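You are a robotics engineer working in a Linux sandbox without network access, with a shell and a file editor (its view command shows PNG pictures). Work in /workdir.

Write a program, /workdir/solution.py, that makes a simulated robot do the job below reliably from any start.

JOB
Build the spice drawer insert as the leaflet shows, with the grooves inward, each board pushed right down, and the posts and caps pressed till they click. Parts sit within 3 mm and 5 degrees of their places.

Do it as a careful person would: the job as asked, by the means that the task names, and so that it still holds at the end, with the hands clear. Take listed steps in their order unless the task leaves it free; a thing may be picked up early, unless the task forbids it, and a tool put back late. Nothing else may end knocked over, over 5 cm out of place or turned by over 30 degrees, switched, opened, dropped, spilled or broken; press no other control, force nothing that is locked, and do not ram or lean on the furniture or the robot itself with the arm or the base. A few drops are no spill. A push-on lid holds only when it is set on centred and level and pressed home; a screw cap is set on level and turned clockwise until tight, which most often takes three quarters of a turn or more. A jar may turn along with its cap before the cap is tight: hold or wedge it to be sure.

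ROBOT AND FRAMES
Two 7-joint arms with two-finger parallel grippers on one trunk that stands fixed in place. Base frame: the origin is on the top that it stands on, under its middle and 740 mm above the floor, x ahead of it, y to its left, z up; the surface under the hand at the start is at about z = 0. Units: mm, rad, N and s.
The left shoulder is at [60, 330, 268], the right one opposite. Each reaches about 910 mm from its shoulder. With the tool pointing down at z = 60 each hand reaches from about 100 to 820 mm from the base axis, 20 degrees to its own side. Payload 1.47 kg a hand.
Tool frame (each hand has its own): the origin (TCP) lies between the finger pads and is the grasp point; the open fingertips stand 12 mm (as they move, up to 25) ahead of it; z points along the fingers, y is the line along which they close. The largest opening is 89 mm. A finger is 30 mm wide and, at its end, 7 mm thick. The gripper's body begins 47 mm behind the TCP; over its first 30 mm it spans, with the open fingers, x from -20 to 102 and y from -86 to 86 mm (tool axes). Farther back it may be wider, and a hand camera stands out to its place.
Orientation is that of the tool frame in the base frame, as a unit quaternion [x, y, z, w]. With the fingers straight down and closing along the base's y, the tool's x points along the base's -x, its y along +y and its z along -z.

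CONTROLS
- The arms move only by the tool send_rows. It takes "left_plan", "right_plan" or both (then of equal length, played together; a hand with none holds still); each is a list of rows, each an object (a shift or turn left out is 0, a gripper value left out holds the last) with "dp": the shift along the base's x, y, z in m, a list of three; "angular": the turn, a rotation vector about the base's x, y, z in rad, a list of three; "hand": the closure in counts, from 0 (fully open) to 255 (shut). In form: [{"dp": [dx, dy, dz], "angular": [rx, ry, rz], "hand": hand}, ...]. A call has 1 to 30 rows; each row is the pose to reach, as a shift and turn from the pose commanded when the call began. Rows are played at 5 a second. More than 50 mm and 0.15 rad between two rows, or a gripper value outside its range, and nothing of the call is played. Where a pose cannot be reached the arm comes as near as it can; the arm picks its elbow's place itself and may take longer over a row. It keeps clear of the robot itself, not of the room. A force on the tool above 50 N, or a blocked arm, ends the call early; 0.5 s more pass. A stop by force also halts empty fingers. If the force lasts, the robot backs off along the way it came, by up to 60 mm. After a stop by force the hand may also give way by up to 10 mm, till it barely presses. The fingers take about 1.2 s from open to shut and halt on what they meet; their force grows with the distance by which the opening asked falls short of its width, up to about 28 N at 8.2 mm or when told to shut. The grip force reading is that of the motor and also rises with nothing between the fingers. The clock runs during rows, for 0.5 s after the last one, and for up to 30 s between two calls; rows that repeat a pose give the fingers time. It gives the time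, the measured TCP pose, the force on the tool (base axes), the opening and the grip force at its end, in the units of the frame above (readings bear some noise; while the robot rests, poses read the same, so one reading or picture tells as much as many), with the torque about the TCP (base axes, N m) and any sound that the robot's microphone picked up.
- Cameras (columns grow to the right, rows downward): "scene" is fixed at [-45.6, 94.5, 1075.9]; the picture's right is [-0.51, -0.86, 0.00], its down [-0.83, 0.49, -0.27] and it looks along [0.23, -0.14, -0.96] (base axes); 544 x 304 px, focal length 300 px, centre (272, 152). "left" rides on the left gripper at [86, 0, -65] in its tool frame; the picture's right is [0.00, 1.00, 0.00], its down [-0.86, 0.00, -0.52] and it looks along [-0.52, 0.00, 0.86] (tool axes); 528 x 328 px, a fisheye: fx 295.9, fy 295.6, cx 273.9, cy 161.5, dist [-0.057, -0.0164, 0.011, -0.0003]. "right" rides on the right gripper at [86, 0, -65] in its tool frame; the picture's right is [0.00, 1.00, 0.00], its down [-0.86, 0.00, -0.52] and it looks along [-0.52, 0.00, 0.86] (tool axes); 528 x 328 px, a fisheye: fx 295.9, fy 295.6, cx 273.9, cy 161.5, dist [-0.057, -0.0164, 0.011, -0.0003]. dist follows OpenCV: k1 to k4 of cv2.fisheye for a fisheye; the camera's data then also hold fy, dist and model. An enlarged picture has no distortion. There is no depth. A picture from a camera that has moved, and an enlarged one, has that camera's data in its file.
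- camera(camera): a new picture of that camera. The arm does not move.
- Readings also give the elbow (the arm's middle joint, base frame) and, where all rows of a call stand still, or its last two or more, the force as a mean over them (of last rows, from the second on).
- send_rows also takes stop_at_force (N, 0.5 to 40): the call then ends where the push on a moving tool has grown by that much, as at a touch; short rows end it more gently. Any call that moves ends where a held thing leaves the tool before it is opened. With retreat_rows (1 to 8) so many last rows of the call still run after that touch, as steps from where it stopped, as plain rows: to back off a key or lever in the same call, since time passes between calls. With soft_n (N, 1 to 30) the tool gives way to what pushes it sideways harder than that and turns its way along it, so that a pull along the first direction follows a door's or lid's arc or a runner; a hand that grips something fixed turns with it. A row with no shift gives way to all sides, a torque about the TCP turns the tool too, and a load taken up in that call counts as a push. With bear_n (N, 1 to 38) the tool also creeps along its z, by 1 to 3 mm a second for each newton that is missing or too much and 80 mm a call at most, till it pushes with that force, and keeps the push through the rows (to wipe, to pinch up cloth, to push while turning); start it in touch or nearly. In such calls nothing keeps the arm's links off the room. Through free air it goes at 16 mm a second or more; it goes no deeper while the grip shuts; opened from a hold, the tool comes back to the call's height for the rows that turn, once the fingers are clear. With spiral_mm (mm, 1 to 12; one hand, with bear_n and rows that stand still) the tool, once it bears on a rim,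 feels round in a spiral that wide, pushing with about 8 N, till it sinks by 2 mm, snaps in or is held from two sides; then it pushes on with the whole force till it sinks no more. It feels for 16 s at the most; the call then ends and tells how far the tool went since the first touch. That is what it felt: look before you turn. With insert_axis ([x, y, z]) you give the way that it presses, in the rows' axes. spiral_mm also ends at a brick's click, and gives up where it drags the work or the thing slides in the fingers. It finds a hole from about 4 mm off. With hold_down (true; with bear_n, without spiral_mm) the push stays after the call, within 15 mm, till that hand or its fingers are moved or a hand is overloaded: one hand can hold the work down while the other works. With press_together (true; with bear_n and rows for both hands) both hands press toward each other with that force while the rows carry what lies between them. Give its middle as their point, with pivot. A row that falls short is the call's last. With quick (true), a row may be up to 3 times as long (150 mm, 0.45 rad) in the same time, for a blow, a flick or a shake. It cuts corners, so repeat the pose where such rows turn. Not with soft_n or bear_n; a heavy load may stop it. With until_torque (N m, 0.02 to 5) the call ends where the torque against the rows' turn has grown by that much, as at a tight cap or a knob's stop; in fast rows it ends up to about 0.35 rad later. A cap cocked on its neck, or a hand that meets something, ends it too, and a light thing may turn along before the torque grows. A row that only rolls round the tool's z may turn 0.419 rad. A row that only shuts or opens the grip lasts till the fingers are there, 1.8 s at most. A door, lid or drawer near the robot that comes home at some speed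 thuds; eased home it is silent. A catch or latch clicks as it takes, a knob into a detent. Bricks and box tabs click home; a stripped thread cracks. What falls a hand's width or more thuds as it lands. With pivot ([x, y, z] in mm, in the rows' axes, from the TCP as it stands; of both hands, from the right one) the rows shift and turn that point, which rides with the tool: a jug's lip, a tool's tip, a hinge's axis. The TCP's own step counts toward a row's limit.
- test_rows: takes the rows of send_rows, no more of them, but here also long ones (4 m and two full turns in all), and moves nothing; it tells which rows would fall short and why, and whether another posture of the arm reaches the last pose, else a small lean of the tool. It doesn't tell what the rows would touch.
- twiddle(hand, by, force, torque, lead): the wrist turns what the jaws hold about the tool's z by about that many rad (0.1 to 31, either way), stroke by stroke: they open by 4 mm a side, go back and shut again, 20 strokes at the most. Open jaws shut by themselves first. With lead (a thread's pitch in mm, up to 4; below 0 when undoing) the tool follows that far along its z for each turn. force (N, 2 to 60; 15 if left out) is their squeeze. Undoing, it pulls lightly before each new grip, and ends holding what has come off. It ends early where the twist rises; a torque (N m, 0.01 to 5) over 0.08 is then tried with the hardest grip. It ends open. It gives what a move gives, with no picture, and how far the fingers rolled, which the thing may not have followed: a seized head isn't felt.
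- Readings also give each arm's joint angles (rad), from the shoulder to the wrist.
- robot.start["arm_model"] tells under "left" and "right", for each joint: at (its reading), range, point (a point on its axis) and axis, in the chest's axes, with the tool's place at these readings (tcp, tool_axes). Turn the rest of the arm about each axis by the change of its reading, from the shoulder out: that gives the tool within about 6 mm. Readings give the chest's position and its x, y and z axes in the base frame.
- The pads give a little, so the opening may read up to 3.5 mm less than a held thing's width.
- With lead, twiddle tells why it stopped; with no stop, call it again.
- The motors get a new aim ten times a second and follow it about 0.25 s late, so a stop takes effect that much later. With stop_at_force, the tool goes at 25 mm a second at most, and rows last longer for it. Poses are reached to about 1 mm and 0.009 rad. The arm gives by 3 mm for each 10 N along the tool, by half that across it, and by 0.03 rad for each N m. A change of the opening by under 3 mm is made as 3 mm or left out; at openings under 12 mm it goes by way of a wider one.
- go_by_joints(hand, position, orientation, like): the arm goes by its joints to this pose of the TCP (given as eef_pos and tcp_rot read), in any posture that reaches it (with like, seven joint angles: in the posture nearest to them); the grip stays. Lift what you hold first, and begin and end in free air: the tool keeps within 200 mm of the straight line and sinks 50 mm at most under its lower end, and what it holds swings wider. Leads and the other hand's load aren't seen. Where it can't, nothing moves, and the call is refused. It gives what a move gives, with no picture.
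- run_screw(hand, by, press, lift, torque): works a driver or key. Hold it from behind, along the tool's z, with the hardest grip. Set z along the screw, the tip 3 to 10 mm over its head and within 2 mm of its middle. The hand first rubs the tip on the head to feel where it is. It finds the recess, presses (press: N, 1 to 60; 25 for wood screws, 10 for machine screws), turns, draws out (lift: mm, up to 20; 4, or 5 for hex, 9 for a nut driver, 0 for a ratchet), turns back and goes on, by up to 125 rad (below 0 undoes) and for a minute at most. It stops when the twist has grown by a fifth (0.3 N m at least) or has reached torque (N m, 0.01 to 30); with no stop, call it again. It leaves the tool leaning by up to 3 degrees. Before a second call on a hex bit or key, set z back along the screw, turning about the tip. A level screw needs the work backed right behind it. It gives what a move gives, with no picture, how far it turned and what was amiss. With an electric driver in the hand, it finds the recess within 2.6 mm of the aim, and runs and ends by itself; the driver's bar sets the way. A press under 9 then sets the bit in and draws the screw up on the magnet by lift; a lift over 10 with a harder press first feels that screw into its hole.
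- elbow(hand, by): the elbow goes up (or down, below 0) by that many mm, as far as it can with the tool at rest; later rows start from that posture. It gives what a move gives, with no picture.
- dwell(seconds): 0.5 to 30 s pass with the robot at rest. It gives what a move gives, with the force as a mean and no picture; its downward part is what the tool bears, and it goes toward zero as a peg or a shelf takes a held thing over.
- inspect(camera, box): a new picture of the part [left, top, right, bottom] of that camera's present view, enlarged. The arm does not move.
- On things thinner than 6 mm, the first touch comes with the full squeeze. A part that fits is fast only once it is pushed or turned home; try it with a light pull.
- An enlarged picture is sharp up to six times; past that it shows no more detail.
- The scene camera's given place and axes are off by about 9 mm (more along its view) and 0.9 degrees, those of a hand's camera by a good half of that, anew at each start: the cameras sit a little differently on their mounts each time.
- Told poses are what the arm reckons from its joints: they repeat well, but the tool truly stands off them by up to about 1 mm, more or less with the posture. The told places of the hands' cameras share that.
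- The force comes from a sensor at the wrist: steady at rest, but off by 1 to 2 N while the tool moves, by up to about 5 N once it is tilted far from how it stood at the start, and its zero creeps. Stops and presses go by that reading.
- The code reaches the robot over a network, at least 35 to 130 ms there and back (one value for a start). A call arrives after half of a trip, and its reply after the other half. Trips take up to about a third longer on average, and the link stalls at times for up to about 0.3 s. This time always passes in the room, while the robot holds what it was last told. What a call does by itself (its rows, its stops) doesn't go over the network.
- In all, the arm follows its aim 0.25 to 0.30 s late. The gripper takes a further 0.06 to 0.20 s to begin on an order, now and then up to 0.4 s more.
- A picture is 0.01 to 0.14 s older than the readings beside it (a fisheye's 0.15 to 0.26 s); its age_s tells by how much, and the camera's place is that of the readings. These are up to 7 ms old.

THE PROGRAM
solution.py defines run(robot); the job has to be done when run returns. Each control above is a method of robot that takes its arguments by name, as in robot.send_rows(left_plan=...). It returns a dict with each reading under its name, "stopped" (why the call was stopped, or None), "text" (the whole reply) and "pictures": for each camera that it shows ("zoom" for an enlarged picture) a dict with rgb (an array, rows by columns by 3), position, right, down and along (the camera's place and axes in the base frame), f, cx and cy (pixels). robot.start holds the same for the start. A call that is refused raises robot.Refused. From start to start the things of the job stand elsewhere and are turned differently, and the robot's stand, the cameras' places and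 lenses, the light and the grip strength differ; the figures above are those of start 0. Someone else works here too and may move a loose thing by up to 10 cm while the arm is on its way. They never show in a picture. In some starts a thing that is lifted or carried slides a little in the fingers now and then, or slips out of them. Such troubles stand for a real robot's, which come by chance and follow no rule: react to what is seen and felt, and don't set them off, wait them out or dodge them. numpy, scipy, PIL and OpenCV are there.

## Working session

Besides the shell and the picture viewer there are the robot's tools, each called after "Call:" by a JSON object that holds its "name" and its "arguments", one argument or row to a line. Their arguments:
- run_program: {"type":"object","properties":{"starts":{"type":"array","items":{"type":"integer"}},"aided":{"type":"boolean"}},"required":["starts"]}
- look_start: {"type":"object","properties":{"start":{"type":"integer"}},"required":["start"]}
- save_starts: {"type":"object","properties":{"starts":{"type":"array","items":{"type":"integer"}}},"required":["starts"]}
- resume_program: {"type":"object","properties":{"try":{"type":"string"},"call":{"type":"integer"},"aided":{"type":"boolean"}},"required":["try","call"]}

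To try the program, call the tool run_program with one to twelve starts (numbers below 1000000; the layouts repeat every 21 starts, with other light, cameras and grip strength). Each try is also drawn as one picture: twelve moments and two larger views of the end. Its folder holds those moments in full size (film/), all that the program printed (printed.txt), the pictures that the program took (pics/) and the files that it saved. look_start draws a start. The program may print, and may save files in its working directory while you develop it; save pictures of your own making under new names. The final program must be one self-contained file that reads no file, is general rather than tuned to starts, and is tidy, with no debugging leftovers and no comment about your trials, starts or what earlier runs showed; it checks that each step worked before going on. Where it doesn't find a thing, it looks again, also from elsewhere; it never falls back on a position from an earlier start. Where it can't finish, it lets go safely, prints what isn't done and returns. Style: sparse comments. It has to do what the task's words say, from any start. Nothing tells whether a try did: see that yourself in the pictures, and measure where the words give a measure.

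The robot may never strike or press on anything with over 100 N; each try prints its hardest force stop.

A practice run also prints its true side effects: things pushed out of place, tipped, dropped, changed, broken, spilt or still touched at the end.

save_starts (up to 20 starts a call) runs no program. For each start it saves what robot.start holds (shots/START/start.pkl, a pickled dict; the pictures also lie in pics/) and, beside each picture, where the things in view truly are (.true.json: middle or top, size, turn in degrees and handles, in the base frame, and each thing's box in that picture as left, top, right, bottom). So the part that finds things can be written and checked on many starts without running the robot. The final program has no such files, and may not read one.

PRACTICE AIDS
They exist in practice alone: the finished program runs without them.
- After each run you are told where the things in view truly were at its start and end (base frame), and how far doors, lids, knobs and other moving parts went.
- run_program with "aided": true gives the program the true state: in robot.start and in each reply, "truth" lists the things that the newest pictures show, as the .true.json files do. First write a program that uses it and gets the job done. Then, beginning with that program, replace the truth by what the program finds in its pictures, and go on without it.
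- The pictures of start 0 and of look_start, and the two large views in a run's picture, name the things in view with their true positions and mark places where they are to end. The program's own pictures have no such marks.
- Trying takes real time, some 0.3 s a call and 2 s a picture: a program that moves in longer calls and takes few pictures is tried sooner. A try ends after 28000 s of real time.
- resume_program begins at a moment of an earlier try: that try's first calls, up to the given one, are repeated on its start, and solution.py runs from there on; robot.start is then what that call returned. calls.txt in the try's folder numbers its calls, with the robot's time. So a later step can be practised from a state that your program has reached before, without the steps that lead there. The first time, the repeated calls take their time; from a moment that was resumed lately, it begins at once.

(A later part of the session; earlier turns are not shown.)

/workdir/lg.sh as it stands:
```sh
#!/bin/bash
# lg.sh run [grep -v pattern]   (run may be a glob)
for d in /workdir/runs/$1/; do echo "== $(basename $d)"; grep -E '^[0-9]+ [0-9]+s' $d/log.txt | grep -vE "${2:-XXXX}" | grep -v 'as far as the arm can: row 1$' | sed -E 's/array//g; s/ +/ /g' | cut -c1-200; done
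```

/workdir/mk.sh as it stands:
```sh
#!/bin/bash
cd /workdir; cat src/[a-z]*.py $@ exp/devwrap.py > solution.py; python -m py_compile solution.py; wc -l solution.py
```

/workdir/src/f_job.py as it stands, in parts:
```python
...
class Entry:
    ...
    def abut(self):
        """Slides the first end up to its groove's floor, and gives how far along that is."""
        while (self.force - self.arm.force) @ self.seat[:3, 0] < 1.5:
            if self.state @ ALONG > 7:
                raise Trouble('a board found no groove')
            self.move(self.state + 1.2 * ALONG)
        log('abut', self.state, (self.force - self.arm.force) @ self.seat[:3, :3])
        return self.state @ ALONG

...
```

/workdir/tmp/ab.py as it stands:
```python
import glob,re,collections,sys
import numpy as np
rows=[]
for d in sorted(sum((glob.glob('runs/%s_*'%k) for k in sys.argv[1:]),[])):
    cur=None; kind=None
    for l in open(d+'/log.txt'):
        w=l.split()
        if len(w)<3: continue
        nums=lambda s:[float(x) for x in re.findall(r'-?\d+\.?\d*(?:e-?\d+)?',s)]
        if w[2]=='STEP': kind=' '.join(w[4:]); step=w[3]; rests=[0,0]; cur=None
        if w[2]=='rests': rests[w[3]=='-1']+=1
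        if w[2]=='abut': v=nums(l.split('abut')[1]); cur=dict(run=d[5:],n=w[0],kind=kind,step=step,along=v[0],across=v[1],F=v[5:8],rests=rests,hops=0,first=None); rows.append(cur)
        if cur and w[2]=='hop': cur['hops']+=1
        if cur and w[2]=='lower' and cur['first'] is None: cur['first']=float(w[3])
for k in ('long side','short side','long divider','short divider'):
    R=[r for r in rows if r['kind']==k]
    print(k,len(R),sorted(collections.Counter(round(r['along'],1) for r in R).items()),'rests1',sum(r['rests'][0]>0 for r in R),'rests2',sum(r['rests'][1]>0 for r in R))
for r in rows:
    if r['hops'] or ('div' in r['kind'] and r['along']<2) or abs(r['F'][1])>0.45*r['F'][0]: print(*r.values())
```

```bash
cd /workdir && ./lg.sh 070_start73 'track|in hand|align' | head -220
```

```text
== 070_start73
754 908s TRIAL 0 [0. 0. 0.]
768 920s probe 1 [ 0.6 0. 0. 6. -12. ]
772 925s abut [ 5.4 0. 0. 6. -12. ] [ 3.1 0.14 -0.5 ]
778 931s probe -1 [1.8 0. 0. 6. 0. ]
780 940s lower -0.6 [0.9 0.1 1.2] [-0.03 0.13 -0.01] False
780 940s RESULT True
781 941s pull [1.5 0. 0.6]
782 942s out [1.2 0.1 0.2]
782 942s TRIAL 1 [-1.43 0.81 0.13]
795 953s probe 1 [ 0.6 0. 0. 6. -12. ]
801 959s abut [ 7.8 0. 0. 6. -12. ] [ 4.54 -0.69 -0.11]
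807 965s probe -1 [4.2 0. 0. 6. 0. ]
809 974s lower -0.6 [2. 0.2 0.7] [-0.01 0.17 -0.02] False
809 974s RESULT True
810 976s pull [ 2.8 -0.1 -0.4]
811 977s out [0.9 0.1 0.2]
811 977s TRIAL 2 [-0.59 0.52 0.11]
824 988s probe 1 [ 0.6 0. 0. 6. -12. ]
828 992s abut [ 5.4 0. 0. 6. -12. ] [ 2.03 -0.41 -0.99]
834 998s probe -1 [1.8 0. 0. 6. 0. ]
836 1007s lower -0.4 [1.2 0.2 3.3] [-0.03 0.45 0.01] False
836 1007s RESULT True
837 1008s pull [1.1 0.4 0.4]
838 1010s out [0.9 0.3 0.3]
838 1010s TRIAL 3 [0.32 0.03 0.16]
851 1020s probe 1 [ 0.6 0. 0. 6. -12. ]
855 1024s abut [ 5.4 0. 0. 6. -12. ] [ 2.73 -0.59 -0.29]
861 1030s probe -1 [1.8 0. 0. 6. 0. ]
863 1040s lower -1.3 [0.8 0.2 1.2] [-0.05 0.12 -0.01] False
863 1040s RESULT True
864 1041s pull [1.9 0.1 0.2]
865 1042s out [ 1.5 -0.2 0.5]
865 1042s TRIAL 4 [-0.81 -0.15 -0.14]
878 1053s probe 1 [ 0.6 0. 0. 6. -12. ]
883 1058s abut [ 6.6 0. 0. 6. -12. ] [ 2.4 0.11 -0.8 ]
889 1064s probe -1 [3. 0. 0. 6. 0.]
891 1073s lower -0.7 [2. 0.2 3.4] [-0.01 0.41 -0.02] False
891 1073s RESULT True
892 1074s pull [1.3 0. 0.6]
893 1076s out [1.2 0.3 0.5]
893 1076s TRIAL 5 [ 0.66 0.04 -0.09]
906 1086s probe 1 [ 0.6 0. 0. 6. -12. ]
907 1088s abut [ 1.8 0. 0. 6. -12. ] [ 2.18 -1.49 -0.29]
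913 1093s probe -1 [-1.8 0. 0. 6. 0. ]
914 1096s lower 38.4 [ 0.9 -0.3 0.5] [-0.07 0.19 0. ] False
915 1097s hop [1.2 0. ]
916 1099s lower 36.7 [1. 0.3 0.5] [-0.07 0.16 -0.01] False
917 1101s hop [-1.2 0. ]
918 1104s lower 23.2 [0. 0.3 1.1] [-0.02 0.19 0.01] False
919 1106s hop [1.2 0. ]
921 1112s lower -1.3 [1. 0.5 1.2] [-0.06 0.16 -0.01] False
921 1112s RESULT True
922 1113s pull [1.4 0.2 0.4]
923 1114s out [1.2 0.1 0.2]
923 1114s TRIAL 6 [-0.86 -0.23 0. ]
936 1125s probe 1 [ 0.6 0. 0. 6. -12. ]
941 1130s abut [ 6.6 0. 0. 6. -12. ] [ 3.41 -0.13 -0.8 ]
947 1136s probe -1 [3. 0. 0. 6. 0.]
949 1146s lower -1.4 [1.7 0.4 0.5] [-0.06 0.22 -0.01] False
949 1146s RESULT True
950 1146s pull [3.8 0.2 0. ]
951 1148s out [1.2 0.3 0.3]
951 1148s TRIAL 7 [-0.3 1.16 0.3 ]
967 1161s probe 1 [ 0.6 0. 0. 6. -12. ]
968 1162s abut [ 1.8 0. 0. 6. -12. ] [ 2.42 1.81 -0.9 ]
974 1168s probe -1 [-1.8 0. 0. 6. 0. ]
975 1169s lower 48.8 [ 1. -0.4 1.4] [-0.01 0.23 0.01] False
976 1171s hop [1.2 0. ]
977 1174s lower 37.5 [0.7 0.6 0.9] [ 0.01 0.15 -0.04] False
978 1176s hop [1.2 0. ]
979 1178s lower 37.6 [1.3 1.6 0.4] [ 0.05 0.07 -0.17] False
980 1179s hop [-1.2 0. ]
981 1180s lower 41.5 [0.9 1.1 0. ] [ 0.06 0.17 -0.06] False
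982 1181s hop [0. 1.2]
983 1183s lower 37.9 [1.1 2. 0.1] [0.02 0.12 0. ] False
984 1185s hop [ 0. -1.2]
986 1193s lower -1.2 [1. 0.6 0.7] [-0.09 0.17 0. ] False
986 1193s RESULT True
987 1194s pull [0.4 0. 0.2]
988 1196s out [1.2 0. 0.3]
988 1196s TRIAL 8 [-2.98 -1.7 -0.05]
1001 1206s probe 1 [ 0.6 0. 0. 6. -12. ]
1004 1209s abut [ 4.2 0. 0. 6. -12. ] [ 3.5 -0.04 -0.51]
1010 1215s probe -1 [0.6 0. 0. 6. 0. ]
1011 1217s lower 47.3 [ 0.7 -0.1 0.2] [-0.02 0.18 -0.01] False
1012 1218s hop [1.2 0. ]
1013 1221s lower 37.7 [-0.4 -0.1 1.4] [-0.07 -0.22 -0.05] False
1014 1222s hop [1.2 0. ]
1016 1230s lower -0.6 [1.2 0. 2.3] [-0.01 0. -0.01] False
1016 1230s RESULT True
1017 1232s pull [1.6 0.1 0.7]
1018 1233s out [1.1 0.5 0.7]
1018 1233s TRIAL 9 [-0.46 0.19 0.07]
1035 1247s probe 1 [ 0.6 0. 0. 6. -12. ]
1039 1251s abut [ 5.4 0. 0. 6. -12. ] [ 2.8 0.03 -0.48]
1045 1257s probe -1 [1.8 0. 0. 6. 0. ]
1047 1266s lower -1.1 [1.7 0. 2.9] [-0.07 0.39 0.02] False
1047 1266s RESULT True
1048 1267s pull [1.2 0.2 0.5]
1049 1268s out [1.3 0.2 1. ]
1049 1268s TRIAL 10 [ 2.33 -1. -0.11]
1062 1279s probe 1 [ 0.6 0. 0. 6. -12. ]
1064 1281s abut [ 3. 0. 0. 6. -12.] [ 2.31 -0.19 -0.89]
1070 1287s probe -1 [-0.6 0. 0. 6. 0. ]
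1072 1296s lower -1.1 [1.4 0.3 3.6] [-0.07 0.38 0. ] False
1072 1296s RESULT True
1073 1297s pull [1.1 0.2 0.3]
1074 1299s out [1.4 0.2 0.3]
1074 1299s TRIAL 11 [2.25 0.58 0.2 ]
1087 1310s probe 1 [ 0.6 0. 0. 6. -12. ]
1089 1312s abut [ 3. 0. 0. 6. -12.] [ 2.6 -0.08 -0.79]
1095 1318s probe -1 [-0.6 0. 0. 6. 0. ]
1097 1327s lower -1.1 [0.8 0.1 2.4] [-0.07 0.41 0.02] False
1097 1327s RESULT True
1098 1328s pull [1.3 0.3 0.4]
1099 1330s out [1.5 0.3 0.3]
1099 1330s TRIAL 12 [-0.57 -1.48 0.05]
1112 1340s probe 1 [ 0.6 0. 0. 6. -12. ]
1117 1346s abut [ 6.6 0. 0. 6. -12. ] [ 3. 0.03 -0.1 ]
1123 1351s probe -1 [3. 0. 0. 6. 0.]
1124 1354s lower 38.8 [1.1 0.5 0.8] [-0.04 0.22 0.01] False
1125 1355s hop [1.2 0. ]
1126 1358s lower 38.4 [1.6 0.6 0.8] [-0.04 0.17 0. ] False
1127 1359s hop [-1.2 0. ]
1129 1367s lower -0.8 [0.7 0. 1.5] [-0.05 0.11 0. ] False
1129 1367s RESULT True
1130 1368s pull [1.2 0.1 0.3]
1131 1370s out [0.8 0. 0.1]
1131 1370s TRIAL 13 [ 0.12 -1.1 -0.2 ]
1144 1380s probe 1 [ 0.6 0. 0. 6. -12. ]
1148 1384s abut [ 5.4 0. 0. 6. -12. ] [ 3.12 -0.34 -0.51]
1154 1390s probe -1 [1.8 0. 0. 6. 0. ]
1156 1400s lower -0.9 [ 1.3 -0.6 0.9] [-0.02 0.21 0.04] False
1156 1400s RESULT True
1157 1401s pull [ 3.2 -1.1 -0.7]
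1158 1403s out [ 0.5 -0.1 0.4]
1158 1403s TRIAL 14 [-0.08 -0.85 -0.03]
1171 1415s probe 1 [ 0.6 0. 0. 6. -12. ]
1175 1419s abut [ 5.4 0. 0. 6. -12. ] [ 1.98 0.49 -0. ]
1181 1424s probe -1 [1.8 0. 0. 6. 0. ]
1183 1434s lower -1.0 [1.4 0.2 0.5] [-0.04 0.22 -0.01] False
1183 1434s RESULT True
1184 1435s pull [1.1 0. 0.4]
1185 1436s out [1.2 0.1 0.5]
1185 1436s TRIAL 15 [ 0.11 0.03 -0.15]
1198 1447s probe 1 [ 0.6 0. 0. 6. -12. ]
1202 1451s abut [ 5.4 0. 0. 6. -12. ] [ 2.71 -0.27 -0.4 ]
1208 1457s probe -1 [1.8 0. 0. 6. 0. ]
1210 1466s lower -0.8 [ 0.1 -0.1 3.1] [-0.03 0. -0.01] False
1210 1466s RESULT True
1211 1467s pull [1.7 0. 0.4]
1212 1469s out [ 1.1 -0.2 0.6]
1212 1469s real 1010 s, cpu 9 s
```

Call:
{"name": "resume_program", "arguments": {
  "try": "062_start79",
  "call": 641
}}

```text
start 79: the program ran to its end; ended at 1328 s after 469 calls; force stops 0; side effects: sp runner0 is still touched; picture: runs/071_start79/film.png
truly, at the start (base frame, mm): insert base middle [292.0, -201.0, 6.0], turned -4.0 degrees; long side middle [310.0, 55.0, 28.0], turned 0.0 degrees; short side middle [275.0, -380.0, 28.0], turned 0.0 degrees; long divider middle [310.0, 125.0, 25.0], turned 0.0 degrees; long side middle [310.0, 20.0, 28.0], turned 0.0 degrees; short side middle [275.0, -415.0, 28.0], turned -180.0 degrees; long divider middle [310.0, 90.0, 25.0], turned 0.0 degrees; short divider middle [275.0, -450.0, 25.0], turned 0.0 degrees; short divider middle [275.0, -485.0, 25.0], turned 0.0 degrees; short divider middle [275.0, -520.0, 25.0], turned 0.0 degrees; corner post middle [67.0, 184.0, 11.0], turned -57.0 degrees; corner post middle [345.0, 335.0, 11.0], turned -111.0 degrees; post cap middle [205.0, -592.0, 8.0], turned -76.0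 degrees; corner post middle [395.0, 243.0, 11.0], turned 160.0 degrees; post cap middle [193.0, -641.0, 8.0], turned 64.0 degrees; corner post middle [380.0, 190.0, 39.0], turned -90.0 degrees
truly, at the end (base frame, mm): insert base middle [300.0, -163.0, 6.0], turned -4.0 degrees; long side middle [293.0, -258.0, 40.0], turned 176.0 degrees; short side middle [165.0, -152.0, 40.0], turned 86.0 degrees; long divider middle [296.0, -195.0, 110.0], turned -5.0 degrees; long side middle [306.0, -68.0, 40.0], turned -4.0 degrees; short side middle [435.0, -174.0, 40.0], turned -94.0 degrees; long divider middle [310.0, 90.0, 25.0], turned 0.0 degrees; short divider middle [275.0, -450.0, 25.0], turned 0.0 degrees; short divider middle [275.0, -485.0, 25.0], turned 0.0 degrees; short divider middle [275.0, -520.0, 25.0], turned 0.0 degrees; corner post middle [172.0, -58.0, 39.0], turned -94.0 degrees; post cap middle [117.0, -628.0, 8.0], turned -162.0 degrees; corner post middle [427.0, -269.0, 39.0], turned 86.0 degrees; corner post middle [441.0, -79.0, 39.0], turned 176.0 degrees; post cap middle [193.0, -641.0, 8.0], turned 64.0 degrees; corner post middle [158.0, -248.0, 39.0], turned 176.0 degrees
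```

```bash
cd /workdir && ./lg.sh 071_start79 'track|in hand|align|pull|out |probe' | head -220; python tmp/ab.py 049 062 065
```

```text
== 071_start79
605 754s TRIAL 0 [0. 0. 0.]
623 771s abut [ 5.4 0. 0. 6. -12. ] [ 3.01 0.04 -0.8 ]
631 787s lower 0.1 [-0.2 -0.2 -0.8] [ 0.03 -0.08 -0.01] False
631 787s RESULT True
633 789s TRIAL 1 [-1.43 0.81 0.13]
651 806s abut [ 6.6 0. 0. 6. -12. ] [ 2.92 -0.19 -0.7 ]
659 821s lower -0.5 [-0.5 -0.2 0. ] [ 0.03 0.08 -0.01] False
659 821s RESULT True
661 824s TRIAL 2 [-0.59 0.52 0.11]
679 840s abut [ 6.6 0. 0. 6. -12. ] [ 4.03 -0.3 -0.4 ]
687 856s lower 0.2 [-0.1 -0.4 0.1] [-0.01 -0.12 -0.06] False
687 856s RESULT True
689 858s TRIAL 3 [0.32 0.03 0.16]
710 876s abut [ 5.4 0. 0. 6. -12. ] [ 2.94 -0.38 -0.91]
718 892s lower -1.1 [ 3.1 -0.5 0.4] [-0.04 0.1 0.01] False
718 892s RESULT True
720 894s TRIAL 4 [-0.81 -0.15 -0.14]
740 912s abut [ 5.4 0. 0. 6. -12. ] [2.55 0.71 0.5 ]
748 927s lower -0.6 [-1.1 -0.2 1.8] [ 0.03 -0.05 -0.03] False
748 927s RESULT True
750 930s TRIAL 5 [ 0.66 0.04 -0.09]
766 944s abut [ 4.2 0. 0. 6. -12. ] [ 2.16 -0.62 -1.6 ]
774 959s lower -0.5 [-0.8 -0.9 2.2] [ 0.05 0.04 -0.02] False
774 959s RESULT True
776 962s TRIAL 6 [-0.86 -0.23 0. ]
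798 981s abut [ 6.6 0. 0. 6. -12. ] [ 2.65 -0.48 -0.5 ]
806 996s lower -0.7 [-0.1 0. -0.2] [ 0.01 -0.01 -0.02] False
806 996s RESULT True
808 999s TRIAL 7 [-0.3 1.16 0.3 ]
825 1013s abut [ 1.8 0. 0. 6. -12. ] [2.54 0.91 0.09]
832 1021s lower 42.4 [-1.1 0.1 -0.7] [-0.01 -0.08 -0.03] False
833 1022s hop [1.2 0. ]
834 1025s lower 37.9 [-0.8 0.3 -1.1] [ 0.02 -0.18 -0.03] False
835 1026s hop [-1.2 0. ]
836 1029s lower 35.0 [-0.4 0.3 -1.6] [ 0.02 -0.12 -0.07] False
837 1030s hop [0. 1.2]
838 1032s lower 34.5 [-0.5 0.7 -2. ] [ 0.01 -0.24 -0.01] False
839 1033s hop [ 0. -1.2]
841 1039s lower 10.0 [-1.2 -0.5 -1.7] [ 0.05 -0.05 -0.05] False
842 1041s hop [1.2 0. ]
843 1044s lower -0.4 [-0.9 -0.5 1.1] [ 0.01 0.03 -0.02] False
843 1044s RESULT True
845 1047s TRIAL 8 [-2.98 -1.7 -0.05]
864 1063s abut [ 4.2 0. 0. 6. -12. ] [ 1.86 -0.65 -0.51]
871 1072s lower 40.6 [-0.5 -0.5 -1.4] [ 0.02 -0.01 -0.07] False
872 1073s hop [1.2 0. ]
873 1076s lower 36.7 [ 0. 0.2 -2.2] [ 0.03 -0.02 -0.08] False
874 1077s hop [-1.2 0. ]
875 1079s lower 35.6 [-0.7 0.2 -0.9] [ 0.04 -0.15 -0.1 ] False
876 1080s hop [0. 1.2]
878 1088s lower -0.8 [0.5 1. 1.5] [-0.01 0.25 -0.05] False
878 1088s RESULT True
880 1091s TRIAL 9 [-0.46 0.19 0.07]
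899 1108s abut [ 7.8 0. 0. 6. -12. ] [ 2.84 -0.39 -0.2 ]
907 1123s lower -1.2 [0.4 0.2 1.4] [-0.05 0.24 -0.01] False
907 1123s RESULT True
909 1126s TRIAL 10 [ 2.33 -1. -0.11]
924 1139s abut [ 3. 0. 0. 6. -12.] [ 2.38 -0.91 -0.1 ]
932 1154s lower -0.8 [ 0.1 -0.4 0.3] [ 0.06 0.15 -0.01] False
932 1154s RESULT True
934 1157s TRIAL 11 [2.25 0.58 0.2 ]
950 1171s abut [ 4.2 0. 0. 6. -12. ] [ 2.76 0.5 -1.31]
958 1187s lower -1.2 [ 0.3 -0.1 0.1] [ 0.04 0.12 -0.03] False
958 1187s RESULT True
960 1190s TRIAL 12 [-0.57 -1.48 0.05]
975 1203s abut [ 3. 0. 0. 6. -12.] [ 3.38 -1.04 -1.02]
982 1212s lower 37.9 [-0.1 0.1 -0.6] [ 0.02 -0.01 -0.05] False
983 1213s hop [1.2 0. ]
985 1222s lower -0.8 [-0.3 -0.7 -0.4] [ 0.06 -0.08 -0.06] False
985 1222s RESULT True
987 1224s TRIAL 13 [ 0.12 -1.1 -0.2 ]
1009 1244s abut [ 6.6 0. 0. 6. -12. ] [ 3.96 -0.59 -0.6 ]
1017 1259s lower -0.5 [ 0.4 0.2 -0.3] [-0.03 0.05 0. ] False
1017 1259s RESULT True
1019 1262s TRIAL 14 [-0.08 -0.85 -0.03]
1036 1277s abut [ 5.4 0. 0. 6. -12. ] [ 2.43 0.9 -1. ]
1044 1292s lower -0.4 [-0.1 -0.5 0. ] [0.04 0.12 0. ] False
1044 1292s RESULT True
1046 1295s TRIAL 15 [ 0.11 0.03 -0.15]
1063 1310s abut [ 5.4 0. 0. 6. -12. ] [ 2.15 0.68 -0.9 ]
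1071 1326s lower -0.9 [-1.2 -0.4 1.3] [ 0. -0.06 -0.03] False
1071 1326s RESULT True
1073 1328s real 1105 s, cpu 9 s
long side 79 [(-1.2, 1), (0.0, 6), (1.2, 27), (2.4, 26), (3.2, 1), (3.6, 11), (4.4, 2), (4.8, 5)] rests1 14 rests2 21
short side 78 [(-2.4, 2), (-1.2, 1), (-0.4, 1), (0.0, 5), (1.2, 11), (2.4, 42), (3.6, 12), (4.4, 1), (4.8, 2), (5.2, 1)] rests1 12 rests2 12
long divider 73 [(0.0, 3), (1.2, 1), (2.4, 10), (3.6, 39), (4.8, 20)] rests1 1 rests2 0
short divider 106 [(-1.2, 1), (0.0, 4), (1.2, 7), (2.4, 17), (3.6, 24), (4.8, 41), (6.0, 12)] rests1 2 rests2 0
049_start42 601 short side 6 2.4 0.0 [2.02, 1.61, -0.6] [0, 2] 0 0.6
049_start43 630 long divider 9 0.0 0.0 [2.63, -0.64, -0.4] [0, 0] 0 0.4
049_start47 865 long divider 8 0.0 0.0 [1.76, 0.44, -0.7] [0, 0] 0 1.6
049_start47 1107 short divider 12 1.2 0.0 [2.46, -0.28, -0.8] [0, 0] 0 6.6
049_start49 567 long side 5 1.2 0.0 [3.53, -0.32, -1.31] [9, 2] 10 27.4
049_start49 644 long side 5 1.2 0.0 [2.21, -0.02, -1.1] [9, 2] 10 27.5
049_start49 733 long side 5 1.2 0.0 [2.39, 0.18, -1.2] [9, 2] 10 27.6
049_start49 844 long side 5 0.0 0.0 [2.94, -0.37, -1.1] [9, 2] 10 21.9
049_start49 927 long side 5 0.0 3.0 [1.63, -1.79, -0.3] [5, 4] 0 0.1
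049_start49 1327 short side 7 2.4 0.0 [1.64, 0.75, 0.1] [0, 0] 0 0.8
049_start50 803 long side 4 2.4 0.0 [2.25, 1.29, -0.8] [0, 0] 0 0.2
049_start58 795 short divider 10 1.2 0.0 [2.55, 0.71, -0.7] [0, 0] 3 27.2
062_start52 760 short divider 11 0.0 0.0 [3.16, -1.03, -0.9] [0, 0] 0 -0.7
062_start53 1233 short divider 11 0.0 0.0 [2.3, -0.22, -1.1] [0, 0] 0 0.8
062_start54 532 short side 6 2.4 0.0 [2.25, -1.33, -1.1] [0, 1] 0 0.4
062_start60 1229 short divider 11 1.2 0.0 [2.86, -0.01, -0.2] [0, 0] 0 0.7
062_start70 960 long side 4 3.6 0.0 [3.2, -1.01, -1.7] [0, 0] 2 48.6
062_start70 1191 short side 7 2.4 0.0 [1.64, 0.92, -1.0] [0, 0] 0 -1.4
062_start70 1834 short divider 11 3.6 0.0 [2.12, -0.14, -0.3] [0, 0] 6 47.1
062_start71 882 short divider 10 0.0 0.0 [3.18, 0.44, -0.0] [9, 0] 0 0.8
062_start71 931 short divider 11 0.0 0.0 [2.11, -0.31, -1.2] [0, 0] 0 1.1
062_start71 977 short divider 12 1.2 0.0 [2.62, -0.49, -0.8] [0, 0] 0 1.0
062_start78 977 short divider 12 -1.2 0.0 [2.53, -0.35, -1.0] [9, 0] 0 3.4
062_start79 634 long divider 8 0.0 0.0 [1.7, 0.04, -0.1] [0, 0] 10 36.7
065_start20 626 long divider 8 1.2 0.0 [1.86, 0.88, -0.1] [0, 0] 0 -0.4
065_start63 764 short divider 10 6.0 0.0 [3.19, 0.33, 0.2] [0, 0] 1 38.2
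065_start64 648 short side 7 2.4 0.0 [1.88, 1.62, -1.0] [0, 0] 0 0.2
065_start66 730 short divider 10 1.2 0.0 [2.05, -0.48, -0.7] [0, 0] 0 -0.6
065_start66 825 short divider 12 1.2 0.0 [1.94, -0.57, -0.4] [0, 0] 0 0.3
065_start73 791 short divider 10 2.4 0.0 [2.56, -1.18, -0.6] [0, 0] 10 37.2
065_start75 768 short divider 10 1.2 0.0 [2.27, -0.9, -0.5] [0, 0] 1 24.0
```

```bash
cd /workdir && sed -i 's/if self.state @ ALONG > 7:/if self.state @ ALONG > 8:/' src/f_job.py && ./mk.sh && timeout 250 python -u exp/smoke.py runs/024_start9 82 2>&1 | tail -5; rm -rf tmp/src_072; cp -r src tmp/src_072
```

```text
2306 solution.py
ok 17 701 calls 9 s
```

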